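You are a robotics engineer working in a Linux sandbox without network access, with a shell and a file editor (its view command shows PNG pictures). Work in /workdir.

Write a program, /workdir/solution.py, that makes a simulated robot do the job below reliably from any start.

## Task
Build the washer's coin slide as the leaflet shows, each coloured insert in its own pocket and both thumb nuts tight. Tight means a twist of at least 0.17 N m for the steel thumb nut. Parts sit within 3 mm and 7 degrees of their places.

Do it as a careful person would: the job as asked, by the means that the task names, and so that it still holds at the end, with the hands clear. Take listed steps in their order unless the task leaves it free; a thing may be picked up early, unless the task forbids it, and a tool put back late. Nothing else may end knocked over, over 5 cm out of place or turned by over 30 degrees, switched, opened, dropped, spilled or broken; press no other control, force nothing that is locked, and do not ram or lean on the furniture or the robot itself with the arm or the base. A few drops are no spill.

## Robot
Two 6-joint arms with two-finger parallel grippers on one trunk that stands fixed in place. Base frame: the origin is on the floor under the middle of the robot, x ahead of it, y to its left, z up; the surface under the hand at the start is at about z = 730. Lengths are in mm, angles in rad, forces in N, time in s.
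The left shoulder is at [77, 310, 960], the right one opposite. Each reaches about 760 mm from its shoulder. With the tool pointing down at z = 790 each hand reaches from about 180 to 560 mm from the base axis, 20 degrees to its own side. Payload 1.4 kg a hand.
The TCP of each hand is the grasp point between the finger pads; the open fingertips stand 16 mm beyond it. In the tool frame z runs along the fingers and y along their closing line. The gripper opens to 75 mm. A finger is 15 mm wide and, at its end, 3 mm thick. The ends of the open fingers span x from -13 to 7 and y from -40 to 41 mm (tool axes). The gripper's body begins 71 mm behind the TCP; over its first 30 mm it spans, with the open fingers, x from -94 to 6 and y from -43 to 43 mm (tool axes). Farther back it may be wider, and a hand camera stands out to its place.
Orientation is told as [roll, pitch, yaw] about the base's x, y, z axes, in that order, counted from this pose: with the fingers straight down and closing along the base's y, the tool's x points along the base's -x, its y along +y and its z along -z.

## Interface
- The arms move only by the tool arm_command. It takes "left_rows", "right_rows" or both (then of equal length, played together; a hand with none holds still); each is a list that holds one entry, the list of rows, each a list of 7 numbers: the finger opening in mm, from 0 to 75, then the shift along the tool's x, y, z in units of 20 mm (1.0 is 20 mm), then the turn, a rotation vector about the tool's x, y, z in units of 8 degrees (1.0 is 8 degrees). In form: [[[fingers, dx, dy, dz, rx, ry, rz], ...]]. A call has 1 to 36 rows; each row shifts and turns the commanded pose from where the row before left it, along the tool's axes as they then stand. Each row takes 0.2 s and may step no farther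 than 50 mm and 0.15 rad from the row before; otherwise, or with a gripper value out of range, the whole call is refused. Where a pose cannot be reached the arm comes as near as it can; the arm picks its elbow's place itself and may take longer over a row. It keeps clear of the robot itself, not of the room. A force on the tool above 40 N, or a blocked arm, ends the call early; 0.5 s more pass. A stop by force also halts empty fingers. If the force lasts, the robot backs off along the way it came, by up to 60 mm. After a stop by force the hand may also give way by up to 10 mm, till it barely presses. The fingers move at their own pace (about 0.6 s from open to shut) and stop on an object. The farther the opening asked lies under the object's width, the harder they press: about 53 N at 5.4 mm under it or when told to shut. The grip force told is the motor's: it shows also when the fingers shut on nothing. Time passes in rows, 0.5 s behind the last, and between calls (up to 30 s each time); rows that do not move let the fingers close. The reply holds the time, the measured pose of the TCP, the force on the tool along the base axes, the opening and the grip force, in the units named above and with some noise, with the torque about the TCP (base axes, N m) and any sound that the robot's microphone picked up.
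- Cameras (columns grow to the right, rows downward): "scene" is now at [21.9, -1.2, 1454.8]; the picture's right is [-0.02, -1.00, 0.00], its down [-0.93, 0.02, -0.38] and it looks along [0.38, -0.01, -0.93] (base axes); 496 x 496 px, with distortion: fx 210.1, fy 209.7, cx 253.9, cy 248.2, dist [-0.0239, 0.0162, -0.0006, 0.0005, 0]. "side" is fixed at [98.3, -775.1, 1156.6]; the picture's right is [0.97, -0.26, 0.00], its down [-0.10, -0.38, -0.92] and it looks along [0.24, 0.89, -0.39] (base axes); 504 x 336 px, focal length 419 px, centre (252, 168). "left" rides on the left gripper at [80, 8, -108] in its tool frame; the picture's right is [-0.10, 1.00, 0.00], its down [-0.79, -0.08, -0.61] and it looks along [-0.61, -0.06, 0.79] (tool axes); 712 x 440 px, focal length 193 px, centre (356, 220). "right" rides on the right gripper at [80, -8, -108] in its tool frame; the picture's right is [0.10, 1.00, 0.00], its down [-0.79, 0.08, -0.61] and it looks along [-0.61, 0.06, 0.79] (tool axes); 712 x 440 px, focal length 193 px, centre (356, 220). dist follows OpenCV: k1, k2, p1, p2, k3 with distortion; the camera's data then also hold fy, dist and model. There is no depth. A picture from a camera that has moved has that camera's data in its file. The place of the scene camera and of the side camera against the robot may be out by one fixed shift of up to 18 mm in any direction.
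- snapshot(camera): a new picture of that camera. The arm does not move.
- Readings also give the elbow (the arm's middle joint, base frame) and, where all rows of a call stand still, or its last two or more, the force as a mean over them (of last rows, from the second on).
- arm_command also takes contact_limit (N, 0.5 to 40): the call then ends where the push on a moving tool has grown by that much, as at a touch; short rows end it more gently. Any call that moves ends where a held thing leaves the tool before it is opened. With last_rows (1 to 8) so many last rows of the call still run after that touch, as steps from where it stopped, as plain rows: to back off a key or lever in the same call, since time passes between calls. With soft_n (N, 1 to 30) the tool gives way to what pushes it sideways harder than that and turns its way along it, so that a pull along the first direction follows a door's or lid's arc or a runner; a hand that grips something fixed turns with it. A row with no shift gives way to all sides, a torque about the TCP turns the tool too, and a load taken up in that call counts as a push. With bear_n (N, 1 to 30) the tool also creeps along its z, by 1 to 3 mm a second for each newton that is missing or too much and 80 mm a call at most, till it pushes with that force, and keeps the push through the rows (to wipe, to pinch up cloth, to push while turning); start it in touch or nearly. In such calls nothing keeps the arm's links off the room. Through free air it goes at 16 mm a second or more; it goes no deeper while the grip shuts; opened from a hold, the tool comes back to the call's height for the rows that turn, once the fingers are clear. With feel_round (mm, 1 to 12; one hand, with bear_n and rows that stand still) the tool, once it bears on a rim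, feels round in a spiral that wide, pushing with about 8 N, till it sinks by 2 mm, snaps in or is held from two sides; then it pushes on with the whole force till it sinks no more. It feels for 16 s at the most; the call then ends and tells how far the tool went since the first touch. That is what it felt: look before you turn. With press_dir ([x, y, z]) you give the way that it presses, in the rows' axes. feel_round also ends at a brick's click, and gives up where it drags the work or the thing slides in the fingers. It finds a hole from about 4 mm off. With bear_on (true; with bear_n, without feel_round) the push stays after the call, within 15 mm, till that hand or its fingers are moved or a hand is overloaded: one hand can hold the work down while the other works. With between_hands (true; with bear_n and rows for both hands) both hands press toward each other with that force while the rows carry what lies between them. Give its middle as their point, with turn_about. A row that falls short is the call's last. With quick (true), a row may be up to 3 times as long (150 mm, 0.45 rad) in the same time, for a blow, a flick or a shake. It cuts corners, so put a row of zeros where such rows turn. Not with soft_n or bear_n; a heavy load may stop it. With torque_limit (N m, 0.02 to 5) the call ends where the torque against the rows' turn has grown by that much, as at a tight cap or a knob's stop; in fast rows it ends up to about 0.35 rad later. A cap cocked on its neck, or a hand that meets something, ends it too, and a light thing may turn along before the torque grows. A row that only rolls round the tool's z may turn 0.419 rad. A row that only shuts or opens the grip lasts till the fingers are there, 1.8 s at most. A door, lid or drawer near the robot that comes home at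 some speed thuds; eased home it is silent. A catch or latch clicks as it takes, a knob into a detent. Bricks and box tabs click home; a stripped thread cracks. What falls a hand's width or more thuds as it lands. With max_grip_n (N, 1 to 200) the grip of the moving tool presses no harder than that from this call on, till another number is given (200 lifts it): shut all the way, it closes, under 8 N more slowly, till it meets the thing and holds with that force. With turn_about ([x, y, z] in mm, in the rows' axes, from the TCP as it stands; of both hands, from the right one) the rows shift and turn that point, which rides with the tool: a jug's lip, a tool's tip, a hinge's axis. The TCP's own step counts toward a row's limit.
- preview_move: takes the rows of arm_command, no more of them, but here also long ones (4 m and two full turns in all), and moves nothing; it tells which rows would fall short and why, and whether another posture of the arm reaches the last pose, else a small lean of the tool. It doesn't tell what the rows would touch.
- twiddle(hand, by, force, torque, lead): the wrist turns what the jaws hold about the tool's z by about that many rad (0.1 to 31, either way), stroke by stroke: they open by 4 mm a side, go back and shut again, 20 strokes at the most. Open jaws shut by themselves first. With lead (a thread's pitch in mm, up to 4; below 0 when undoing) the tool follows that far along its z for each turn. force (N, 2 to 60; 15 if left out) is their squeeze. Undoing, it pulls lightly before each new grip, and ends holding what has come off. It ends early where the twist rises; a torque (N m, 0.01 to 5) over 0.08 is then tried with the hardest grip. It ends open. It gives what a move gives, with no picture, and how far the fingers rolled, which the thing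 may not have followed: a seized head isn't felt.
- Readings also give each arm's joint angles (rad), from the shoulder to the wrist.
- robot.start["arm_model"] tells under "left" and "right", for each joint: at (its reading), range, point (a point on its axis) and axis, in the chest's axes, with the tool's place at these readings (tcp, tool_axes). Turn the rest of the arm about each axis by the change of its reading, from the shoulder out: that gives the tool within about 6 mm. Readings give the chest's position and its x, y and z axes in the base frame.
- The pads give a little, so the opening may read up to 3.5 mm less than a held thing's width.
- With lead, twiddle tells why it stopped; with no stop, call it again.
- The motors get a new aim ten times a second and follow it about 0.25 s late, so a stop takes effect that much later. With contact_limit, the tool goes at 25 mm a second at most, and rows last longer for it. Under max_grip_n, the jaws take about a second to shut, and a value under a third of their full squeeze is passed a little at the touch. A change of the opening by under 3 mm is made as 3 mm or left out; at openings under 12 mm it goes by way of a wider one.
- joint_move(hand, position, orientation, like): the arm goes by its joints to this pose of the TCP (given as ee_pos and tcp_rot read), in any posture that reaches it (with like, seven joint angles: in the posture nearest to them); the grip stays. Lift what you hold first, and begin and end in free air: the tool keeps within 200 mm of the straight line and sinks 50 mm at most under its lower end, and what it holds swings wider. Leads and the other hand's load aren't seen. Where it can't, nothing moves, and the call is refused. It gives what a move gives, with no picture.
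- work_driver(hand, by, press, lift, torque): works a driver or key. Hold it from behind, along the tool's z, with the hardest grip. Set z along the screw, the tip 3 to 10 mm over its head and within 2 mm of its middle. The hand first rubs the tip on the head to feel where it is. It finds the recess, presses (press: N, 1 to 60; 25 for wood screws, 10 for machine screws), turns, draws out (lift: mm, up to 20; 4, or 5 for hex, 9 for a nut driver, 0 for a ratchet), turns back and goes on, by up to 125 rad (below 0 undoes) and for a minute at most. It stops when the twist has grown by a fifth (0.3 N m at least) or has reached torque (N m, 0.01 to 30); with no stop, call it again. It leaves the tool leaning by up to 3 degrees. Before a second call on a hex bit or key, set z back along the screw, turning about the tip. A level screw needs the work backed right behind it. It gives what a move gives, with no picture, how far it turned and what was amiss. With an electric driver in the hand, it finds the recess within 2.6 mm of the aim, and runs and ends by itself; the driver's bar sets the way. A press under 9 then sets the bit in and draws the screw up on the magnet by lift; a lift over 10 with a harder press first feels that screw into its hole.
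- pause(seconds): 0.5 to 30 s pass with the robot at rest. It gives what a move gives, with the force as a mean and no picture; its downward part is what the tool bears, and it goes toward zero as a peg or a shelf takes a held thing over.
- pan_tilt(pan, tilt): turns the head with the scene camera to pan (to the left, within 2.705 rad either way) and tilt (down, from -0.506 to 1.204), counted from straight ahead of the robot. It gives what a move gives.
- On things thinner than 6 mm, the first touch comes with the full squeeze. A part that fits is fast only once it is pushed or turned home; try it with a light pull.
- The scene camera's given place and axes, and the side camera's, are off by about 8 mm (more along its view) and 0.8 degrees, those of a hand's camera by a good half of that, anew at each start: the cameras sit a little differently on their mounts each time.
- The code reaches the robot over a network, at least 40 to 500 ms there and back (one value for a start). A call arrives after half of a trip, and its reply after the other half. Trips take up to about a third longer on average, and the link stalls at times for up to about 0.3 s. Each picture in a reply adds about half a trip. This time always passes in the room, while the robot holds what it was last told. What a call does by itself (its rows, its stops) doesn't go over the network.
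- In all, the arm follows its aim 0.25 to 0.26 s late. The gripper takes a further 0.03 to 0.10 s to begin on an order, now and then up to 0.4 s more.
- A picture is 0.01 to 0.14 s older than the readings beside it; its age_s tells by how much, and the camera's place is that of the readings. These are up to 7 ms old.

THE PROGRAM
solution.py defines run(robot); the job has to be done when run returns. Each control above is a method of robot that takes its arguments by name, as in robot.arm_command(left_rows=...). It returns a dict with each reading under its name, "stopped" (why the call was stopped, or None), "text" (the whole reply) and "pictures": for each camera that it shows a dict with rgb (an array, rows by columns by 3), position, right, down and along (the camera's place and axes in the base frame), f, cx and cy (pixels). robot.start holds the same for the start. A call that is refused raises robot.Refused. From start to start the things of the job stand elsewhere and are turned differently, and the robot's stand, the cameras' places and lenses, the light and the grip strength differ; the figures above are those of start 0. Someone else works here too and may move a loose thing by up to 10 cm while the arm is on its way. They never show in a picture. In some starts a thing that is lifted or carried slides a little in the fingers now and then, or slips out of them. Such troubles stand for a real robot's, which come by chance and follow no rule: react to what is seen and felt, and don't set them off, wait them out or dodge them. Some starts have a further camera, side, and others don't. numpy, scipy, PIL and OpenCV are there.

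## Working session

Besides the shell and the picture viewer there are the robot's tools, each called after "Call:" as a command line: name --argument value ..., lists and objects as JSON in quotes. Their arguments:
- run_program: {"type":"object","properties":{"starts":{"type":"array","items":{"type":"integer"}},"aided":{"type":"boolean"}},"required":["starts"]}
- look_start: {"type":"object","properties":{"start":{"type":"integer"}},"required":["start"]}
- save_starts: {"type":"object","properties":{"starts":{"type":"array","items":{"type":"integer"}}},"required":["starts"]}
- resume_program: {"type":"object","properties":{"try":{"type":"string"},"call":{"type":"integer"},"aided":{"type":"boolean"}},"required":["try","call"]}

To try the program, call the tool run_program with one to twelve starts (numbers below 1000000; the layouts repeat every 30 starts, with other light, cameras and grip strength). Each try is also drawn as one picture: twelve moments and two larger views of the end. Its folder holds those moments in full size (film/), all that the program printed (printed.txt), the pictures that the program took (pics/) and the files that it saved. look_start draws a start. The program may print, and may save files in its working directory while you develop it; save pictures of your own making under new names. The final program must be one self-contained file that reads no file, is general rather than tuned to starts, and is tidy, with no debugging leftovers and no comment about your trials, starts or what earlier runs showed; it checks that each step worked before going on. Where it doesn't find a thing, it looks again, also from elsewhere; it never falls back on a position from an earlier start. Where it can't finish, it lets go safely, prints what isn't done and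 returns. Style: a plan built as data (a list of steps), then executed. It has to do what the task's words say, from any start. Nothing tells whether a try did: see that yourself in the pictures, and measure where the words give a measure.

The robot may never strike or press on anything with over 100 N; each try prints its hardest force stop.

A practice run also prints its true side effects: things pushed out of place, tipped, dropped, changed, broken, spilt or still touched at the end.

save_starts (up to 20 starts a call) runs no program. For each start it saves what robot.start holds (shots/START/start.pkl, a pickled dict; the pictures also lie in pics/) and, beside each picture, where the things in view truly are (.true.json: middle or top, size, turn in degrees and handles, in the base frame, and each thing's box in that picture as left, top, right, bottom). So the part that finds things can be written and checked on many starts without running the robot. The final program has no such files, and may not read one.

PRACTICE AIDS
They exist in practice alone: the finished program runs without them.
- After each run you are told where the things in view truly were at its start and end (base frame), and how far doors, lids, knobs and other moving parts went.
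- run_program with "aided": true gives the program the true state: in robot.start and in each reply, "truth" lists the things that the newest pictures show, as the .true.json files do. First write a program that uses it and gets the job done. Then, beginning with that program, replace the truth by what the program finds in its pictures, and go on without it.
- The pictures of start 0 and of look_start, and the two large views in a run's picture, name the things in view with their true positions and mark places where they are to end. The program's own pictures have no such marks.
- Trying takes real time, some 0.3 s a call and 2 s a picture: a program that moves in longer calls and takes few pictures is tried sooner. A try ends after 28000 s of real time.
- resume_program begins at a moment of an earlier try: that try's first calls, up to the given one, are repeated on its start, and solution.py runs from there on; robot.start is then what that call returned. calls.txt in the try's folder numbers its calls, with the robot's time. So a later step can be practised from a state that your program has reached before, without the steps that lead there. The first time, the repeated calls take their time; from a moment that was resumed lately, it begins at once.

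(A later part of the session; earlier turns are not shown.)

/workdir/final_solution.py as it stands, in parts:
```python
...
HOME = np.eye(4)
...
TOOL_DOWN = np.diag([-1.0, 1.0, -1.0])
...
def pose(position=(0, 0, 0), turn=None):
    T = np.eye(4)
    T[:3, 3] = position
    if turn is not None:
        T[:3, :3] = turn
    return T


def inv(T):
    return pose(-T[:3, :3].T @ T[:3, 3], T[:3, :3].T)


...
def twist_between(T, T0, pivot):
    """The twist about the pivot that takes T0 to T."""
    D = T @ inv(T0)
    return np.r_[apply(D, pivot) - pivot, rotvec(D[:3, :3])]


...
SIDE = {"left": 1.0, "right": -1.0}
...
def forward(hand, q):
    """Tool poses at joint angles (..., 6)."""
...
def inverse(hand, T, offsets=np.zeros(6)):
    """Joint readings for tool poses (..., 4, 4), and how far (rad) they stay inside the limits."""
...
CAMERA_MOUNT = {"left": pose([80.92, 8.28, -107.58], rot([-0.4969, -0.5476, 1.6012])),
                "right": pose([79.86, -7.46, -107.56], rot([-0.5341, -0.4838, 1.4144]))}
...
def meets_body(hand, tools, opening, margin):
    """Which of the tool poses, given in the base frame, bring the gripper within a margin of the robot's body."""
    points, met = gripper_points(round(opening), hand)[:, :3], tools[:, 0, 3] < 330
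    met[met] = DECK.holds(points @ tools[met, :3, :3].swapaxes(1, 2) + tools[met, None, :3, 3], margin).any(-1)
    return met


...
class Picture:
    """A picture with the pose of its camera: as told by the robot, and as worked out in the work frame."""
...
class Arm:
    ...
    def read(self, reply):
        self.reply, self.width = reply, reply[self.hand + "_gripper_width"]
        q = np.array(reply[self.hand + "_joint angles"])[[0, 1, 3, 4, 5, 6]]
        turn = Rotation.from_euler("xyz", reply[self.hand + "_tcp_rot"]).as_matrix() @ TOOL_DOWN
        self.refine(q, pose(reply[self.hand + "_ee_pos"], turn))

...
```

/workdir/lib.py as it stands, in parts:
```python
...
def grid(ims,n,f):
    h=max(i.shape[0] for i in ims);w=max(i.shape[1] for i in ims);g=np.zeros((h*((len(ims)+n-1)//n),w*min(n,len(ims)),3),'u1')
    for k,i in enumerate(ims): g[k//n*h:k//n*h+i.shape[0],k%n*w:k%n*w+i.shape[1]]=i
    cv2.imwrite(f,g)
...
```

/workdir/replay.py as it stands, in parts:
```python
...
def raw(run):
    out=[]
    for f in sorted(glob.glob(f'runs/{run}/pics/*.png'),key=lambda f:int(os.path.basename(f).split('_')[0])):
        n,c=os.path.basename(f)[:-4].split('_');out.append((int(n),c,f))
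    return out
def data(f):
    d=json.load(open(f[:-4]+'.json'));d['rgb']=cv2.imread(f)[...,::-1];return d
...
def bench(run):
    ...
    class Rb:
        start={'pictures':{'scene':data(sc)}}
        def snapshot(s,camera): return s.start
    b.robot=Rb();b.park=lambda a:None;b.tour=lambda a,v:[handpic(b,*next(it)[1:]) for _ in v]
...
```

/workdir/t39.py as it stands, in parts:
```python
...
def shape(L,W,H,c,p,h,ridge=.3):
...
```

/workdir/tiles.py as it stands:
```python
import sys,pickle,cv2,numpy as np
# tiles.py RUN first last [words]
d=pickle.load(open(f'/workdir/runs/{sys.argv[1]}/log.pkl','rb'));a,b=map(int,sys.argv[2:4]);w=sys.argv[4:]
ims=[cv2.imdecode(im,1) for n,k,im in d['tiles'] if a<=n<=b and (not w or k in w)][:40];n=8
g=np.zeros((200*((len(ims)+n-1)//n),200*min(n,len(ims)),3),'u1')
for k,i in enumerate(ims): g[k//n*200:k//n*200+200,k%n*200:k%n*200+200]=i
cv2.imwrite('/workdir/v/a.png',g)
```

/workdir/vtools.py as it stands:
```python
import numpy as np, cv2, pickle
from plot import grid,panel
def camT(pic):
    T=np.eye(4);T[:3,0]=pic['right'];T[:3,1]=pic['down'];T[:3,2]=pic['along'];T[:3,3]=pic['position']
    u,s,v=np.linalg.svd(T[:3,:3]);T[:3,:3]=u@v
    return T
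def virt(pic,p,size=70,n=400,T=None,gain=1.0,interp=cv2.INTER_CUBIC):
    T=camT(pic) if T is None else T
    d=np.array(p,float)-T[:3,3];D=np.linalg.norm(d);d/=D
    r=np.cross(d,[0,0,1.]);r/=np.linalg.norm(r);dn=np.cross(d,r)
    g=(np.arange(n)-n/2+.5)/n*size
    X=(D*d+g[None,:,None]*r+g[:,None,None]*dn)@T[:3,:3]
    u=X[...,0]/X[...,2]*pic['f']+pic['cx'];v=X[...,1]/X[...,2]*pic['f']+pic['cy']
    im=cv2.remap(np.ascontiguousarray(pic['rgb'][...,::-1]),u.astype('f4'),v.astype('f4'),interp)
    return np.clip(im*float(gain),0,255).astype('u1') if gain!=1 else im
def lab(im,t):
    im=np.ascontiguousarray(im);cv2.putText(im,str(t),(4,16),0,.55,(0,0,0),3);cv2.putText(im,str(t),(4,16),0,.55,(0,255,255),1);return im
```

```bash
cd /workdir && export OMP_NUM_THREADS=1 OPENBLAS_NUM_THREADS=1 && cat > t60.py <<'EOF'
from lib import *
for s in sorted(map(int,os.listdir('shots'))):
    d=pickle.load(open(f'shots/{s}/start.pkl','rb'));o=[]
    for h in SIDE:
        T=pose(d[h+'_ee_pos'],Rotation.from_euler('xyz',d[h+'_tcp_rot']).as_matrix()@TOOL_DOWN);p=Picture(d['pictures'][h])
        t=twist_between(inv(T)@p.told,CAMERA_MOUNT[h],CAMERA_MOUNT[h][:3,3]);o+=[t[:3].round(1),(t[3:]*1000).round(1),p.focal[0],p.centre,p.distortion,p.rgb.shape[:2]]
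    print(s,*o)
print({k:v for k,v in d['pictures']['left'].items() if k!='rgb'},d['left_ee_pos'],d['left_tcp_rot'])
EOF
python t60.py
```

```text
0 [0.1 0.1 0.1] [0.6 0.  0.7] 193.0 [355.5 219.5] None (440, 712) [ 0.1  0.2 -0. ] [ 1.3 -0.7  0.8] 193.0 [355.5 219.5] None (440, 712)
1 [-0.1 -0.   0.1] [-0.9  0.5  1.1] 193.0 [355.5 219.5] None (440, 712) [-0.1  0.3 -0.2] [0.3 0.8 2.4] 193.0 [355.5 219.5] None (440, 712)
2 [0.1 0.2 0.3] [-0.5 -0.9  1.1] 193.0 [355.5 219.5] None (440, 712) [-0.  -0.1  0.2] [-1.3 -0.   1.5] 193.0 [355.5 219.5] None (440, 712)
3 [ 0.  -0.2 -0.3] [ 0.9  0.2 -0.1] 193.0 [355.5 219.5] None (440, 712) [ 0.1 -0.   0.2] [ 0.5 -0.7  0.1] 193.0 [355.5 219.5] None (440, 712)
4 [ 0.1 -0.3 -0.2] [ 0.7  1.  -2. ] 193.0 [355.5 219.5] None (440, 712) [-0.1  0.1 -0.2] [ 1.6  1.  -0.7] 193.0 [355.5 219.5] None (440, 712)
5 [ 0.1  0.  -0. ] [-0.2 -0.1  1.9] 193.0 [355.5 219.5] None (440, 712) [ 0.4  0.1 -0. ] [ 0.5 -0.4  1.6] 193.0 [355.5 219.5] None (440, 712)
6 [ 0.1 -0.  -0.1] [0.4 2.4 1.4] 193.0 [355.5 219.5] None (440, 712) [-0.1 -0.1  0. ] [0.1 2.7 1.2] 193.0 [355.5 219.5] None (440, 712)
7 [0.1 0.3 0.3] [-0.   0.7  1.2] 193.0 [355.5 219.5] None (440, 712) [-0.1 -0.   0. ] [0.2 1.4 0.4] 193.0 [355.5 219.5] None (440, 712)
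8 [ 0.   0.  -0.3] [ 1.2  0.9 -0. ] 193.0 [355.5 219.5] None (440, 712) [-0.3 -0.   0.2] [1.6 0.3 0.9] 193.0 [355.5 219.5] None (440, 712)
9 [-0.1 -0.3  0. ] [-1.9  1.   0.5] 193.0 [355.5 219.5] None (440, 712) [-0.4 -0.2 -0. ] [-1.7  1.   1.4] 193.0 [355.5 219.5] None (440, 712)
10 [ 0.2  0.2 -0.1] [ 1.2 -1.1  1.5] 193.0 [355.5 219.5] None (440, 712) [0.2 0.1 0.2] [ 1.8 -0.2  1.6] 193.0 [355.5 219.5] None (440, 712)
11 [ 0.4 -0.  -0. ] [ 1.8  1.2 -0.7] 193.0 [355.5 219.5] None (440, 712) [-0.1  0.1 -0.4] [2.9 0.6 1.3] 193.0 [355.5 219.5] None (440, 712)
12 [-0.   0.2 -0. ] [ 2.1 -1.3  0.3] 193.0 [355.5 219.5] None (440, 712) [-0.   0.2 -0.3] [1.2 0.7 0.2] 193.0 [355.5 219.5] None (440, 712)
13 [ 0.1 -0.2 -0.1] [-1.   0.5 -0.3] 193.0 [355.5 219.5] None (440, 712) [ 0.2  0.2 -0. ] [1.  1.1 1.6] 193.0 [355.5 219.5] None (440, 712)
14 [ 0.1  0.1 -0.2] [ 0.9 -1.7  1.5] 193.0 [355.5 219.5] None (440, 712) [-0.  -0.1 -0. ] [ 1.8 -0.5  0.5] 193.0 [355.5 219.5] None (440, 712)
15 [ 0.   0.1 -0.1] [ 0.3 -1.  -1.4] 193.0 [355.5 219.5] None (440, 712) [0.  0.1 0.1] [-1.1  0.2 -0.5] 193.0 [355.5 219.5] None (440, 712)
16 [-0.1  0.1 -0.1] [-1.1 -0.7  0.9] 193.0 [355.5 219.5] None (440, 712) [0.4 0.  0.2] [-1.8 -1.1  2. ] 193.0 [355.5 219.5] None (440, 712)
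17 [-0.1 -0.4 -0.4] [ 0.6  2.4 -1.4] 193.0 [355.5 219.5] None (440, 712) [-0.2 -0.1 -0.1] [ 0.7  1.4 -1.2] 193.0 [355.5 219.5] None (440, 712)
18 [ 0.2 -0.1  0.1] [-0.4 -1.9  1. ] 193.0 [355.5 219.5] None (440, 712) [-3.9  0.4  5.4] [-0.5 -1.2  1.1] 193.0 [355.5 219.5] None (440, 712)
19 [-0.3 -0.   0.1] [-0.2  0.9  0.7] 193.0 [355.5 219.5] None (440, 712) [ 0.  -0.1  0.1] [-0.2  0.5  1.3] 193.0 [355.5 219.5] None (440, 712)
20 [ 0.1 -0.   0. ] [ 1.6 -1.   3.4] 193.0 [355.5 219.5] None (440, 712) [-0.1 -0.1  0.2] [ 0.5 -1.3  2.3] 193.0 [355.5 219.5] None (440, 712)
21 [ 0.1 -0.2 -0. ] [-0.3 -0.6  0.2] 193.0 [355.5 219.5] None (440, 712) [ 0. -0. -0.] [-0.4  1.4  0.4] 193.0 [355.5 219.5] None (440, 712)
22 [0.3 0.4 0.3] [-0.6 -0.   0.6] 193.0 [355.5 219.5] None (440, 712) [-0.3  0.  -0.4] [-2.4  1.4  1.6] 193.0 [355.5 219.5] None (440, 712)
23 [ 0.   0.  -0.1] [0.3 1.1 1.4] 193.0 [355.5 219.5] None (440, 712) [-0.4 -0.1 -0.1] [0.3 0.3 1.7] 193.0 [355.5 219.5] None (440, 712)
24 [0.1 0.1 0.2] [ 1.4  0.8 -0.3] 193.0 [355.5 219.5] None (440, 712) [ 1.4 -0.1  1.2] [0.9 1.6 1.1] 193.0 [355.5 219.5] None (440, 712)
25 [0.4 0.2 0.1] [ 1.6  0.8 -0.3] 193.0 [355.5 219.5] None (440, 712) [ 0.  -0.2 -0.3] [0.3 1.1 0.4] 193.0 [355.5 219.5] None (440, 712)
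26 [-0.1 -0.2 -0.3] [-0.7  0.2  0.5] 193.0 [355.5 219.5] None (440, 712) [ 0.  0. -0.] [-1.9 -0.7  1.1] 193.0 [355.5 219.5] None (440, 712)
27 [0.2 0.  0.1] [ 0.6  0.2 -2.4] 193.0 [355.5 219.5] None (440, 712) [-0.  -0.2  0. ] [ 0.3 -0.4 -2.2] 193.0 [355.5 219.5] None (440, 712)
28 [ 0.2 -0.6 -0.1] [ 1.1 -0.4  0.5] 193.0 [355.5 219.5] None (440, 712) [ 0.3 -0.1 -0.1] [ 1.1 -1.3  2. ] 193.0 [355.5 219.5] None (440, 712)
29 [-2.9 -0.2  3.7] [-0.6 -1.  -0.2] 193.0 [355.5 219.5] None (440, 712) [ 0.1  0.  -0.1] [-0.4 -0.7  2.5] 193.0 [355.5 219.5] None (440, 712)
{'position': array([ 227.7,  139.3, 1065.7]), 'right': array([ 0.11,  0.99, -0.02]), 'down': array([ 0.79, -0.08,  0.61]), 'along': array([ 0.6 , -0.08, -0.79]), 'f': 193.0, 'cx': 356.0, 'cy': 220.0, 'age_s': 0.043} [304.6, 128.2, 961.3] [-0.016, 0.009, -0.018]
```

```bash
cd /workdir && export OMP_NUM_THREADS=1 OPENBLAS_NUM_THREADS=1 && cat > t61.py <<'EOF'
from lib import *
for s in (17,18,24,29):
    d=pickle.load(open(f'shots/{s}/start.pkl','rb'))
    for h in SIDE:
        T=pose(d[h+'_ee_pos'],Rotation.from_euler('xyz',d[h+'_tcp_rot']).as_matrix()@TOOL_DOWN);p=Picture(d['pictures'][h])
        F=forward(h,np.array(d[h+'_joint angles'])[[0,1,3,4,5,6]]);m=d['arm_model'][h]
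        print(s,h,'ee in fwd',(inv(F)@T)[:3,3].round(1),'cam in fwd',((inv(F)@p.told)[:3,3]-CAMERA_MOUNT[h][:3,3]).round(1))
    if s==18: print(d['text'][:1500]);print(m)
for run in ('024_start18','024_start24','024_start22'):
    d=pickle.load(open(f'runs/{run}/log.pkl','rb'))
    for h in SIDE:
        E=[]
        for n,r in d['calls']:
            if h+'_ee_pos' in r and h+'_joint angles' in r:
                T=pose(r[h+'_ee_pos'],Rotation.from_euler('xyz',r[h+'_tcp_rot']).as_matrix()@TOOL_DOWN);F=forward(h,np.array(r[h+'_joint angles'])[[0,1,3,4,5,6]])
                E.append(twist_between(inv(F)@T,HOME,np.zeros(3))*[1,1,1,1000,1000,1000])
        print(run,h,np.mean(E,0).round(2),np.std(E,0).round(2))
    for m in d['models']: print(m['hand'],np.round(m['errors'][6:12],3).tolist())
EOF
python t61.py
```

```text
17 left ee in fwd [-0.1  0.3  0.3] cam in fwd [-0.  -0.1  0. ]
17 right ee in fwd [-0.2  0.  -0.2] cam in fwd [-0.2  0.1 -0.1]
18 left ee in fwd [ 0.1 -0.1  0.1] cam in fwd [ 0.2 -0.1  0.1]
18 right ee in fwd [0.  0.1 0.5] cam in fwd [-4.   0.6  5.8]
t: 0.0
left_ee_pos: [265.7, 63.8, 1006.7]
left_tcp_rot: [-0.009, 0.0, -0.009]
left_wrist_force: [0.9, -0.2, 0.0]
left_ft_torque: [0.01, -0.01, 0.01]
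left_gripper_width: 74.9
left_grip_force: 0.2
left_joint angles: [0.756, 0.279, 0.0, 1.4, 1.457, 1.566, 0.745]
left_elbow: [127.1, 236.0, 1213.8]
right_ee_pos: [321.2, -227.9, 960.4]
right_tcp_rot: [0.01, 0.002, 0.007]
right_wrist_force: [0.0, -0.5, -0.4]
right_ft_torque: [-0.01, 0.01, -0.01]
right_gripper_width: 74.9
right_grip_force: 0.0
right_joint angles: [0.227, 0.159, 0.0, 1.73, 1.251, 1.56, 0.22]
right_elbow: [120.0, -286.0, 1221.1]
chest position: [-0.0, 0.2, 960.0]
chest axes: [[1.0, 0.0, 0.0], [0.0, 1.0, 0.0], [0.0, 0.0, 1.0]]
head pan, tilt: [-0.026, 1.155]
{'at': [0.22724, 0.1597, 0.0, 1.73049, 1.25123, 1.55945, 0.22026], 'range': [[-2.58309, 3.01942], [-1.53589, 2.05949], [0.0, 0.0], [0.03491, 3.05433], [-1.53589, 1.53589], [0.03491, 3.10669], [-2.05949, 2.05949]], 'point': [[60.0, -300.0, -40.9], [79.5, -295.5, 0.0], [79.5, -295.5, 0.0], [120.4, -286.0, 260.6], [365.3, -229.3, 240.7], [403.9, -220.5, 166.7], [365.3, -229.0, 131.4]], 'axis': [[0.0, 0.0, 1.0], [-0.2254, 0.9743, 0.0], [0.0, 0.0, 0.0], [-0.2254, 0.9743, 0.0], [-0.2254, 0.9743, 0.0], [-0.9743, -0.2254, -0.0003], [-0.0022, 0.0111, -0.9999]], 'slides': [False, False, False, False, False, False, False], 'tcp': [321.0, -227.8, 0.5], 'tool_axes': [[-1.0, -0.007, 0.0022], [-0.007, 0.9999, 0.0111], [-0.0022, 0.0111, -0.9999]]}
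24 left ee in fwd [-0.1  0.2 -0.2] cam in fwd [-0.   0.2 -0. ]
24 right ee in fwd [-0.2  0.1 -0. ] cam in fwd [ 1.4 -0.1  1.4]
29 left ee in fwd [-0.  -0.4 -0.1] cam in fwd [-2.9 -0.4  3.6]
29 right ee in fwd [-0.1 -0.3 -0. ] cam in fwd [ 0.1 -0.3 -0.1]
024_start18 left [-0.01 -0.01  0.07  0.14 -0.19  0.62] [0.23 0.25 0.24 0.83 1.03 1.35]
024_start18 right [-0.01 -0.    0.09 -0.08 -0.08  0.19] [0.29 0.28 0.24 0.93 1.13 1.05]
left [5.648, 2.337, -6.894, -0.004, 0.003, -0.007]
right [10.738, -4.296, -10.503, 0.001, 0.008, 0.002]
024_start24 left [-0.01  0.01  0.14  0.34  0.19  0.48] [0.26 0.26 0.23 1.01 1.06 0.93]
024_start24 right [-0.05 -0.07  0.15  0.16 -0.14  0.3 ] [0.26 0.22 0.25 0.84 1.03 1.18]
left [1.928, 2.497, 1.099, 0.001, 0.001, 0.0]
right [-4.498, 4.222, -3.343, -0.01, -0.005, 0.003]
024_start22 left [ 0.09  0.03  0.07 -0.19  0.02 -0.29] [0.3  0.25 0.25 0.82 0.81 0.88]
024_start22 right [-0.01  0.06  0.01  0.03 -0.26 -0.37] [0.31 0.26 0.23 0.89 1.35 0.78]
left [3.643, 0.339, -0.196, 0.004, -0.001, 0.002]
right [-1.768, 4.017, 3.073, 0.005, 0.0, 0.001]
```

```bash
cd /workdir && export OMP_NUM_THREADS=1 OPENBLAS_NUM_THREADS=1 && cat > t62.py <<'EOF'
from replay import *
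R=[x for x in raw('024_start28') if x[1] in SIDE and x[0]>0];print(len(R),R[:3],R[-1])
calls=open('runs/024_start28/calls.txt').read().splitlines()
snaps=[int(c.split()[0]) for c in calls if 'snapshot' in c][1:]
ims=[]
for c in (299,305,308):
    n,h,f=R[snaps.index(c)];p=Picture(data(f));T=p.told@inv(CAMERA_MOUNT[h]);q,room=inverse(h,T)
    print(c,f,T[:3,3],q,room,[m for m in range(2,30) if meets_body(h,T[None],39,m)[0]][:1]);ims.append(p.rgb[...,::-1])
grid(ims,2,'v/a.png')
EOF
python t62.py
```

```text
1729 [(10, 'left', 'runs/024_start28/pics/010_left.png'), (12, 'left', 'runs/024_start28/pics/012_left.png'), (15, 'left', 'runs/024_start28/pics/015_left.png')] (4750, 'left', 'runs/024_start28/pics/4750_left.png')
299 runs/024_start28/pics/340_left.png [ 198.05 -139.33  807.9 ] [ 1.03  0.71  1.75  0.31  0.66 -1.09] 0.6240140033076543 [16]
305 runs/024_start28/pics/346_left.png [ 201.42 -146.75  789.14] [ 1.04  0.77  1.72  0.28  0.68 -1.1 ] 0.6421605721171951 [16]
308 runs/024_start28/pics/349_left.png [ 196.74 -136.95  782.64] [ 1.04  0.76  1.78  0.25  0.69 -1.08] 0.6538043158401039 [12]
```

View /workdir/v/a.png

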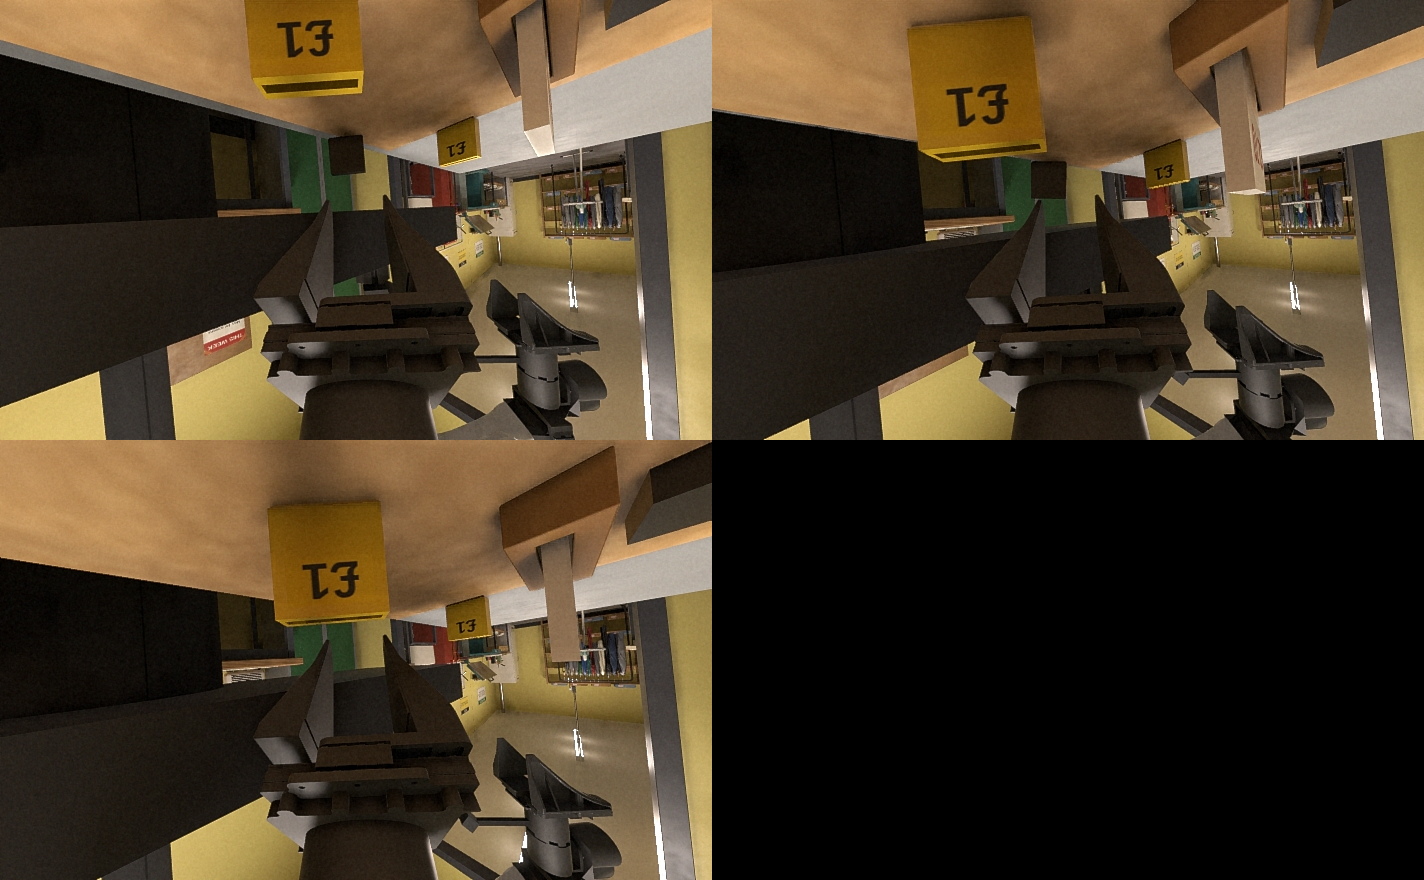

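```bash
cd /workdir && for r in runs/023_* runs/024_start2[24] runs/024_start18; do echo $r; grep "MOVE\| width\| closed" $r/notes.txt | awk '/MOVE/{m=$3" "$4" "$5} /width/{w=$3" "$4" "$5} /closed/{if (m ~ /insert/) print "  ",m,w,$NF}'; done;  echo 28; head -700 runs/024_start28/notes.txt | grep "MOVE\| width\| closed" | awk '/MOVE/{m=$3" "$4" "$5} /width/{w=$3" "$4" "$5} /closed/{if (m ~ /insert/) print "  ",m,w,$NF}' | head -7; grep "found black" runs/024_start24/notes.txt; python tiles.py 024_start24 314 325
```

```text
runs/023_start31
   black insert right 7.20 8.00 37.70 tilt0
   yellow insert left 7.00 8.00 44.10 tilt90
   yellow insert left 25.20 26.00 30.80 tilt0
   blue insert right 25.20 26.00 30.50 tilt0
   green insert right 25.20 26.00 30.40 tilt0
   yellow insert right 25.20 26.00 29.10 tilt90
   black insert right 25.20 26.00 30.40 tilt0
runs/023_start35
   black insert right 7.00 8.00 47.90 tilt1
   yellow insert right 25.30 26.00 30.80 tilt0
   blue insert left 25.10 26.00 34.50 tilt0
   green insert right 25.10 26.00 33.90 tilt0
   yellow insert right 25.10 26.00 34.40 tilt0
   black insert right 25.10 26.00 34.60 tilt0
runs/024_start22
   black insert left 25.00 26.00 30.40 tilt0
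   yellow insert right 25.20 26.00 30.60 tilt0
   blue insert right 25.20 26.00 30.20 tilt0
   green insert right 25.00 26.00 29.60 tilt90
   yellow insert right 7.30 8.00 37.50 tilt0
   yellow insert left 25.20 26.00 30.50 tilt0
   black insert right 7.00 22 42.60 tilt2
   black insert right 25.20 26.00 31.50 tilt0
runs/024_start24
   black insert left 25.10 26.00 34.10 tilt0
   yellow insert right 25.10 26.00 33.10 tilt0
   blue insert left 25.10 26.00 33.70 tilt0
   green insert right 25.10 26.00 33.50 tilt0
   yellow insert right 25.10 26.00 33.40 tilt0
   black insert right 26.10 26.00 32.80 tilt90
   black insert right 26.10 26.00 34.80 tilt90
runs/024_start18
   black insert right 25.00 26.00 31.50 tilt0
   yellow insert right 25.00 26.00 31.60 tilt0
   blue insert left 25.40 26.00 30.70 tilt0
   green insert right 7.00 8.00 44.90 tilt0
   yellow insert right 25.40 26.00 31.90 tilt90
   yellow insert right 25.00 26.00 30.90 tilt90
   yellow insert right 25.40 26.00 30.90 tilt180
   black insert right 25.00 26.00 30.40 tilt90
   black insert right 25.40 26.00 30.90 tilt90
28
   black insert right 24.80 26.00 34.40 tilt90
   black insert left 25.20 26.00 34.80 tilt90
   yellow insert right 25.20 26.00 34.60 tilt0
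   blue insert right 25.20 26.00 34.90 tilt0
   green insert right 25.20 26.00 34.50 tilt0
   yellow insert left 25.20 26.00 34.50 tilt0
   black insert left 14.10 22 31.60 tilt0
54 found black insert 0.40 [-110 -391 3] [-0.00 0.00 1.00] T[0 1 -0.3] tilt90
54 found black insert 0.43 [-244 -157 4] [-0.00 -0.00 1.00] T[1 -0 -0.5] tilt0
```

View /workdir/v/a.png

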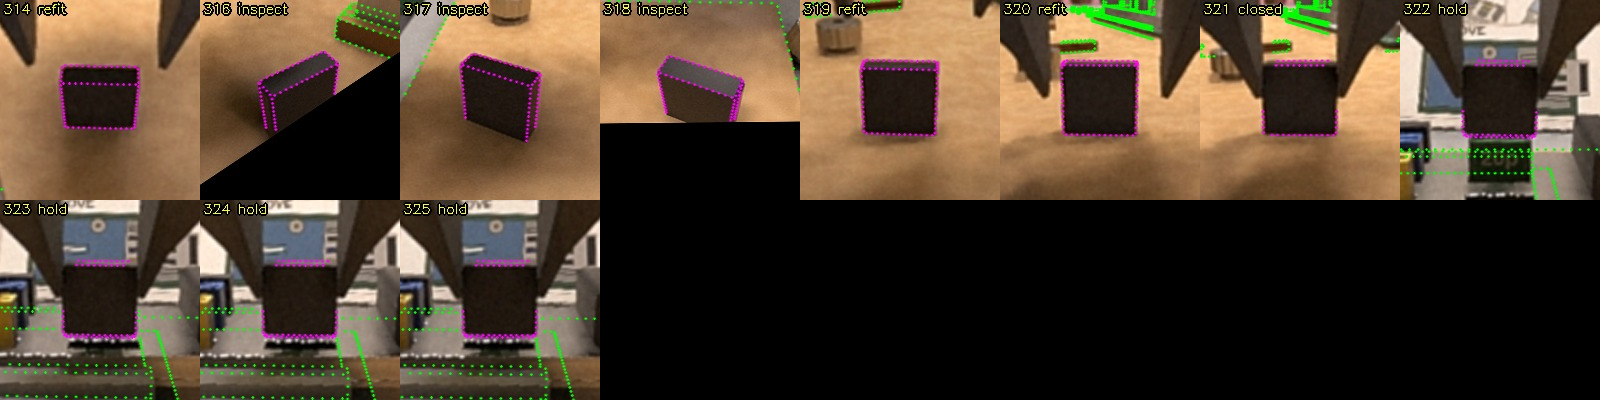

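```bash
cd /workdir && for r in "79 132" "521 578" "324 391"; do set -- $r; awk -v a=$1 -v b=$2 '$1>=a && $1<=b' runs/024_start24/notes.txt | grep -v "track\| hold " | cut -c1-130; echo; done;  awk '$1>=464 && $1<=533' runs/024_start28/notes.txt | grep -v "track\| hold " | cut -c1-130
```

```text
79 refit guide roller 0.35 [0.44 -0.27 0.04] #38(0.66) T[1 -1 -0.0] tilt0
79 placed [0.4 -0.3 0.0|0.2 -0.8 0.0]
79 TIME guide roller 322 36
79 MOVE guide roller left [4 137 9] True True 1.55 18.00 [-0.61 0.00 -0.79] [-0.61 0.00 -0.79]
82 refit guide roller 0.37 [0.15 0.59 -0.04] #39(0.50) T[0 -2 0.1] tilt0
82 over [2.6 0.9 0.3|0.0 -0.2 1.2]
86 refit guide roller 0.38 [0.37 -0.21 0.11] #40(0.56) T[-0 -2 -0.1] tilt0
86 at [0.4 -1.3 -2.1|-0.3 -0.1 0.8]
88 refit guide roller 0.32 [0.04 -0.16 -0.03] #41(0.55) T[-0 -1 -0.0] tilt0
88 at [0.8 0.3 -1.2|0.3 -0.6 0.3]
89 width 16.80 18.00 33.00
90 closed 0.28 [0.09 0.01 -0.41] [-0.00 0.00 -0.00] #42(0.53) T[1 -1 -0.1] tilt0
91 lifted [-2.0 0.9 -4.4|0.2 0.5 0.0]
93 arrive [-2.7 2.4 -2.0|1.1 0.8 -1.3]
95 hover [-0.9 2.8 -2.7|0.6 0.1 0.3]
99 hover [1.2 -0.2 2.3|-0.1 -0.5 -0.3]
103 hover [-1.4 1.4 -0.9|0.3 0.2 -0.2]
105 hover [0.4 -0.5 0.1|-0.4 -0.3 0.2]
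107 down [-0.1 0.2 2.5|-0.2 -0.3 -0.1]
109 hover [-0.2 0.3 -3.1|-0.0 -0.1 -0.1]
113 hover [0.1 0.1 -1.9|-0.1 -0.2 -0.1]
115 down [-1.3 1.1 -0.3|0.1 0.0 -0.2]
117 hover [0.5 -0.2 1.4|-0.2 -0.4 -0.1]
119 down [-1.3 1.1 -0.3|0.1 -0.0 -0.1]
121 hover [-1.7 0.7 -0.6|-0.2 -0.3 -0.1]
125 hover [-0.3 0.2 0.0|-0.7 -0.7 1.0]
127 down [-0.3 -0.6 8.9|-0.5 -0.9 -0.6]
129 SLID [0.1 -0.0 0.8|-0.0 0.8 0.0]
129 seated [-0.6 0.3 -0.1|-0.1 -0.6 -0.1]
132 refit guide roller 0.40 [0.46 -0.37 0.26] #58(0.60) T[1 -1 -0.3] tilt0
132 placed [0.5 -0.4 0.3|0.0 -0.3 0.0]
132 TIME guide roller 504 40
132 MOVE guide roller left [98 135 9] True True 1.00 18.00 [-0.50 0.00 -0.87] [-0.50 -0.00 -0.87]

521 refit yellow insert 0.47 [0.58 0.35 0.37] #202(0.67) T[0 -1 0.1] tilt0
521 placed [0.6 0.3 0.4|0.0 -0.3 -0.4]
521 TIME yellow insert 1690 88
521 MOVE blue insert left [100 -0 14] True True 2.15 26.00 [-0.71 0.00 -0.71] [-0.71 -0.00 -0.71]
525 refit blue insert 0.56 [0.05 -0.06 -0.01] #203(0.49) T[1 -1 -0.5] tilt0
525 over [3.9 1.4 0.6|0.3 0.1 1.5]
528 refit blue insert 0.47 [-0.68 0.17 0.18] #204(0.35) T[1 -1 -0.7] tilt0
528 at [-1.8 2.7 -0.6|0.1 0.1 0.2]
530 refit blue insert 0.42 [0.44 1.01 -0.17] #205(0.49) T[1 -2 -0.5] tilt0
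530 at [0.5 -0.9 -0.4|0.4 0.3 0.0]
531 width 25.10 26.00 33.70
532 closed 0.38 [-0.19 -0.30 1.23] [0.00 0.00 0.00] #206(0.45) T[1 -3 0.7] tilt0
533 lifted [1.7 0.1 0.9|-0.2 -0.3 0.0]
535 arrive [-0.6 -0.5 -0.7|0.1 0.7 -1.6]
537 hover [0.4 0.0 -3.1|0.1 -0.2 0.2]
541 hover [0.4 0.2 2.3|0.1 -0.3 0.1]
545 hover [0.5 0.2 2.3|0.1 -0.3 0.1]
547 hover [0.1 -0.2 0.9|-0.3 -0.1 0.6]
549 down [-2.3 2.0 0.2|0.3 0.3 0.4]
551 hover [0.2 -0.3 -2.6|0.0 0.1 0.4]
555 hover [-0.1 -0.2 1.4|-0.3 -0.1 0.6]
557 down [-2.9 2.7 0.2|0.6 0.5 0.2]
559 hover [-1.8 1.7 -5.4|0.5 0.5 0.2]
563 hover [-0.2 0.5 -1.0|-0.5 -0.1 1.4]
565 down [-3.3 2.4 0.2|0.7 0.6 -0.3]
567 hover [-1.1 -0.1 -2.5|-0.0 0.0 0.2]
571 hover [-0.2 0.1 -1.2|-0.4 -0.3 1.0]
573 down [0.6 0.1 5.6|-0.3 -0.7 0.6]
575 seated [0.2 1.1 -1.2|-0.2 0.0 -0.1]
578 refit blue insert 0.36 [0.87 -0.54 0.09] #223(0.58) T[0 -0 0.4] tilt0
578 placed [0.9 -0.5 0.1|0.1 0.4 0.3]
578 TIME blue insert 1879 93
578 MOVE green insert right [-247 -49 4] True True 0.59 26.00 [-0.26 0.00 -0.97] [-0.26 -0.00 -0.97]

324 refit ratchet bar 0.40 [0.64 -0.48 1.28] #127(0.57) T[1 -0 -0.8] tilt0
324 placed [0.7 -0.5 1.3|-0.1 0.4 0.3]
324 TIME ratchet bar 1100 52
324 MOVE return spring left [42 284 8] True True 1.52 15.00 [-0.39 -0.00 -0.92] [-0.38 -0.00 -0.92]
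328 refit return spring 0.69 [-0.33 0.30 -0.14] #128(0.59) T[1 -1 -0.1] tilt0
328 over [-2.2 2.2 -0.5|0.1 0.7 1.4]
333 refit return spring 0.61 [0.12 0.41 0.02] #129(0.61) T[1 -1 -0.1] tilt0
333 at [1.3 -0.2 0.6|-0.2 -0.2 -0.8]
334 width 15.20 15.00 30.40
335 closed 0.40 [0.03 0.11 -0.26] [-0.00 -0.00 -0.00] #130(0.61) T[2 -2 -0.2] tilt1
336 lifted [0.9 0.2 -2.0|0.0 -0.1 0.0]
338 arrive [5.5 -2.1 2.3|0.4 -0.5 0.9]
340 hover [-1.9 -0.3 -0.3|-0.0 0.4 -0.3]
344 hover [0.4 -0.3 2.0|0.0 -0.3 0.2]
346 SLID [-0.0 0.7 -0.4|-1.0 -0.0 0.0]
346 hover [-1.1 0.2 -3.7|1.3 0.3 -0.0]
350 hover [0.1 0.6 -1.0|1.5 0.2 0.9]
352 down [-2.3 0.5 5.8|1.1 -0.1 0.2]
354 seated [-0.0 0.8 1.1|0.2 -0.1 -0.0]
357 refit return spring 0.23 [-0.13 -0.61 1.51] #138(0.44) T[1 -2 -1.0] tilt0
357 placed [-0.1 -0.6 1.5|-0.2 -0.0 0.7]
363 inspect return spring 0.23 0.34 [-0.26 -2.12 -0.49] [-1.00 -0.01 -0.00] [-1.00 -0.07 0.05] #140(0.60) #141(0.66) #142(0.65) T[
363 MOVE return spring left [19 66 29] True True 1.57 15.00 [-0.46 -0.00 -0.89] [-0.50 -0.00 -0.87]
366 refit return spring 0.22 [-0.43 0.31 -0.02] #143(0.51) T[2 -0 -0.5] tilt0
366 over [-1.8 1.2 -0.1|0.5 0.7 2.0]
369 refit return spring 0.38 [-0.20 -0.06 0.02] #144(0.51) T[2 -0 -0.5] tilt0
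369 at [-1.8 1.0 -2.4|0.3 0.2 0.0]
371 refit return spring 0.30 [-0.04 0.09 -0.01] #145(0.51) T[2 -0 -0.5] tilt0
371 at [-0.6 0.3 -0.8|0.2 -0.0 0.8]
372 width 15.20 15.00 34.80
373 closed 0.62 [0.03 -0.06 -0.13] [-0.00 -0.00 0.00] #146(0.52) T[0 -0 -0.6] tilt0
374 lifted [1.5 -1.2 -0.2|-0.0 -0.1 0.0]
376 arrive [-0.4 0.6 0.2|0.2 0.1 0.4]
378 hover [0.3 -0.2 0.6|-0.0 -0.2 0.1]
380 down [0.3 0.7 6.7|0.2 -0.7 0.1]
382 seated [-1.0 0.2 -2.3|0.1 0.3 -0.0]
385 refit return spring 0.21 [0.30 -0.05 0.11] #151(0.51) T[1 0 0.4] tilt0
385 placed [0.3 -0.0 0.1|-0.0 0.0 0.0]
391 inspect return spring 0.21 0.35 [-0.27 0.34 0.76] [-1.00 -0.07 -0.00] [-0.00 1.00 -0.02] #153(0.60) #154(0.66) #155(0.65) T[1 
391 TIME return spring 1282 60
391 MOVE return spring left [122 242 -3] False True 5.18 43.00 [-0.50 0.00 -0.87] [-0.00 0.00 -1.00]

464 refit green insert 0.50 [-0.12 0.01 0.37] #187(0.73) T[1 -0 0.1] tilt0
464 placed [-0.1 0.0 0.4|-0.4 0.1 0.9]
464 TIME green insert 1583 98
464 MOVE yellow insert left [-160 -227 13] True True 0.68 26.00 [-0.38 0.00 -0.92] [-0.38 0.00 -0.92]
468 refit yellow insert 0.59 [-0.22 0.07 0.05] #188(0.67) T[1 -0 -0.5] tilt0
468 over [-0.5 5.3 -3.7|1.1 0.0 0.8]
471 refit yellow insert 0.56 [0.38 0.11 0.08] #189(0.64) T[1 -0 -0.6] tilt0
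471 at [0.7 0.5 -1.0|0.2 -0.3 0.3]
472 width 25.20 26.00 34.50
473 closed 0.45 [0.02 0.10 0.08] [0.00 0.01 0.00] #190(0.64) T[1 -0 0.4] tilt0
474 lifted [-1.0 0.9 -0.1|-0.1 -0.2 0.1]
476 arrive [0.3 1.0 0.9|0.2 -0.1 -1.0]
478 hover [1.5 -0.9 -1.2|0.1 -0.1 0.1]
482 hover [-0.3 0.4 -1.6|0.4 0.3 0.2]
484 down [-2.3 1.7 -0.1|0.5 0.4 0.1]
486 hover [1.3 -1.0 1.3|-0.0 -0.2 0.4]
490 hover [-1.9 1.6 -0.2|0.6 0.5 0.0]
493 hover [-0.4 -0.3 0.2|0.0 0.2 1.0]
495 down [-1.8 1.1 -0.0|0.3 0.4 0.3]
497 hover [0.2 -0.4 0.2|0.1 0.1 0.3]
499 down [-2.1 1.4 -0.0|0.4 0.4 0.1]
501 hover [-0.4 -0.5 0.3|0.2 0.0 0.1]
503 down [-2.2 1.2 0.0|0.5 0.3 -0.6]
505 hover [3.5 -1.1 0.6|0.1 -0.4 0.1]
508 hover [-0.6 0.2 -0.2|0.3 0.5 -0.1]
510 down [-1.6 0.9 0.0|0.3 0.5 -0.1]
512 hover [-1.3 0.9 0.7|0.2 0.4 -0.1]
514 hover [-0.5 0.4 0.8|0.1 0.2 -0.1]
516 down [-1.4 1.0 0.1|0.2 0.3 -0.1]
518 hover [-0.2 -1.6 -0.4|0.1 0.2 -0.1]
522 hover [-0.1 -0.3 -0.4|0.7 0.2 -1.3]
524 down [-1.2 0.4 0.1|0.4 0.2 0.2]
526 hover [-0.6 -0.2 1.2|0.2 -0.2 -0.0]
528 down [-0.9 0.3 6.0|0.2 -0.5 -0.6]
530 seated [-1.3 0.8 -1.1|0.1 0.4 0.1]
533 refit yellow insert 0.50 [0.51 -0.58 0.98] #215(0.71) T[1 -1 -0.5] tilt0
533 placed [0.5 -0.6 1.0|-0.1 0.4 0.2]
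533 TIME yellow insert 1825 103
```

```bash
cd /workdir && cat > t63.py <<'EOF'
import glob,re,sys
for r in sys.argv[1:]:
    L=open(f'{r}/notes.txt').read().splitlines();cur=None;out=[]
    for l in L:
        w=l.split()
        if len(w)<2: continue
        if '28' in r and int(w[0])>540: break
        if w[1]=='MOVE':
            cur=[' '.join(w[2:5])[:22],l.split('[')[-1][:5],'True True' in l,[]];out.append(cur)
        if w[1]=='hover': h=l.split('[')[1].split('|')[0]
        if w[1]=='down' and cur: cur[3].append(h+' > '+l.split('[')[1].split('|')[0])
    print(r,[len(c[3]) for c in out if c[2]])
    for c in out:
        if c[2] and len(c[3])>1: print('  ',c[0],c[1],' | '.join(c[3][:9]))
EOF
python t63.py runs/02[0-3]* runs/024_start2*
```

```text
runs/020_start12 []
runs/020_start14 []
runs/020_start2 []Traceback (most recent call last):
  File "/workdir/t63.py", line 3, in <module>
    L=open(f'{r}/notes.txt').read().splitlines();cur=None;out=[]
      ~~~~^^^^^^^^^^^^^^^^^^
FileNotFoundError: [Errno 2] No such file or directory: 'runs/021_start12/notes.txt'
```

```bash
cd /workdir && python t63.py runs/02[2-3]* runs/024_start2*
```

```text
runs/022_start14 []
runs/022_start2 []
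runs/023_start31 [1, 1, 0, 1, 1, 1, 1, 1, 1, 1, 3, 1, 1, 1, 1, 1, 1, 0, 1]
   blue insert right -0.50 0.3 0.2 0.8 > -1.8 -1.1 0.2 | 0.5 -0.3 -0.2 > -0.3 -0.4 1.0 | -0.2 0.3 -1.4 > 0.3 -0.2 4.9
runs/023_start35 [1, 1, 1, 1, 1, 1, 1, 1, 2, 2, 1, 1, 1, 3, 1, 1, 0, 1, 1]
   black insert right -0.71 0.3 0.3 0.4 > -2.3 -1.8 0.1 | 0.0 -0.3 0.3 > -0.2 -0.4 6.7
   yellow insert right -0.50 0.1 -0.4 -1.5 > -0.9 -0.4 1.7 | -0.0 -0.4 -1.6 > 0.3 0.6 6.3
   black insert right -0.38 0.5 -0.4 -0.1 > -3.0 -2.1 1.1 | -0.0 -0.1 0.2 > -2.9 -2.0 1.1 | -0.2 -0.3 0.8 > -1.5 0.6 9.1
runs/024_start22 [1, 1, 1, 1, 8, 1, 1, 1, 5, 3, 2, 1, 1, 4, 1, 2, 1, 1]
   coin carrier right -0.61 0.1 -0.4 2.2 > -2.2 -2.7 0.7 | -0.5 -0.4 1.8 > -2.8 -1.4 0.6 | 0.4 0.1 -1.6 > -2.7 -1.6 0.6 | 0.2 -0.1 1.8 > -3.0 -1.5 0.7 | -0.1 0.5 -1.1 > -2.7 -2.9 0.8 | -0.2 -0.5 0.4 > -3.2 -2.3 0.8 | -0.2 0.1 -1.7 > -3.3 -1.5 0.7 | -0.3 -0.0 -0.4 > -0.8 -0.1 6.0
   black insert left -0.61 0.6 -0.4 -1.8 > -2.9 2.0 0.1 | 0.5 -0.0 0.5 > -0.2 0.5 1.1 | -0.3 0.2 -1.9 > -2.4 1.7 0.1 | 0.5 0.5 -0.4 > -0.9 1.0 1.6 | 0.4 -0.0 -1.3 > 1.1 0.0 7.5
   yellow insert right -0.71 0.3 0.0 0.6 > -3.0 -1.7 0.8 | 0.6 0.2 -0.4 > -0.5 -0.4 2.3 | 0.0 -0.1 -0.8 > -0.4 -0.3 5.5
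   blue insert right -0.71 0.6 0.1 -0.3 > -1.6 -0.7 1.6 | -0.2 -0.4 -1.9 > -0.5 -0.3 6.9
   black insert right -0.50 0.3 -0.3 0.9 > -1.1 -0.6 1.5 | 0.6 0.0 -0.8 > -1.1 -0.7 1.5 | 0.0 -0.2 0.0 > -1.2 -0.9 1.2 | -0.3 0.2 0.5 > -0.6 -0.6 3.0
   thumb nut left -0.50 0.4 -0.1 1.5 > -2.4 1.2 -0.4 | 0.5 0.1 -0.7 > 0.1 -0.0 5.5
runs/024_start24 [1, 4, 1, 5, 1, 2, 1, 1, 1, 1, 1, 4, 2, 1, 12, 1, 1, 1, 1, 1]
   guide roller left -0.61 0.4 -0.5 0.1 > -0.1 0.2 2.5 | 0.1 0.1 -1.9 > -1.3 1.1 -0.3 | 0.5 -0.2 1.4 > -1.3 1.1 -0.3 | -0.3 0.2 0.0 > -0.3 -0.6 8.9
   guide roller left -0.79 0.2 -0.1 0.9 > -1.9 1.2 0.5 | -0.5 0.3 0.1 > -1.2 0.8 1.3 | 0.5 -0.4 -0.8 > -1.3 0.3 2.0 | -0.6 0.4 -1.1 > -2.0 0.4 1.8 | 0.4 0.0 -0.7 > -0.0 -0.6 6.9
   ratchet bar right -0.50 1.3 0.8 4.7 > -2.1 -1.6 -0.5 | 0.4 0.5 2.3 > 0.4 -0.0 8.5
   blue insert left -0.71 0.1 -0.2 0.9 > -2.3 2.0 0.2 | -0.1 -0.2 1.4 > -2.9 2.7 0.2 | -0.2 0.5 -1.0 > -3.3 2.4 0.2 | -0.2 0.1 -1.2 > 0.6 0.1 5.6
   green insert right -0.26 1.0 0.3 1.7 > 1.8 0.6 0.0 | 2.0 0.4 2.7 > -0.7 0.1 7.0
   black insert right -0.26 0.7 0.3 2.4 > 0.2 -0.2 -1.6 | 1.2 0.7 1.5 > 1.4 0.6 -1.6 | 1.2 0.3 2.0 > -2.1 -0.8 -1.5 | 0.5 0.6 1.9 > 0.7 0.5 -1.4 | 0.6 0.2 1.7 > 0.1 -0.1 -1.6 | 0.6 0.3 0.9 > -0.2 -0.3 -1.6 | 0.6 0.5 2.3 > -1.2 -0.9 -1.6 | 0.5 0.3 0.4 > -1.8 -0.8 -1.6 | 0.6 0.3 0.2 > -1.1 -0.5 -1.6
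runs/024_start28 [1, 2, 1, 1, 3, 1, 1, 1, 0, 1, 1, 1, 1, 8]
   guide roller left 0.26  0.5 -0.2 -1.5 > -4.1 2.9 -0.9 | 0.3 -0.2 -0.2 > -0.1 0.2 3.6
   coin carrier left -0.00 0.0 0.2 0.4 > 0.3 -0.0 1.0 | 0.6 -0.5 -1.2 > -1.6 0.7 0.2 | -0.3 -0.4 1.0 > 0.2 -2.1 8.2
   yellow insert left -0.38 -0.3 0.4 -1.6 > -2.3 1.7 -0.1 | -0.4 -0.3 0.2 > -1.8 1.1 -0.0 | 0.2 -0.4 0.2 > -2.1 1.4 -0.0 | -0.4 -0.5 0.3 > -2.2 1.2 0.0 | -0.6 0.2 -0.2 > -1.6 0.9 0.0 | -0.5 0.4 0.8 > -1.4 1.0 0.1 | -0.1 -0.3 -0.4 > -1.2 0.4 0.1 | -0.6 -0.2 1.2 > -0.9 0.3 6.0
```

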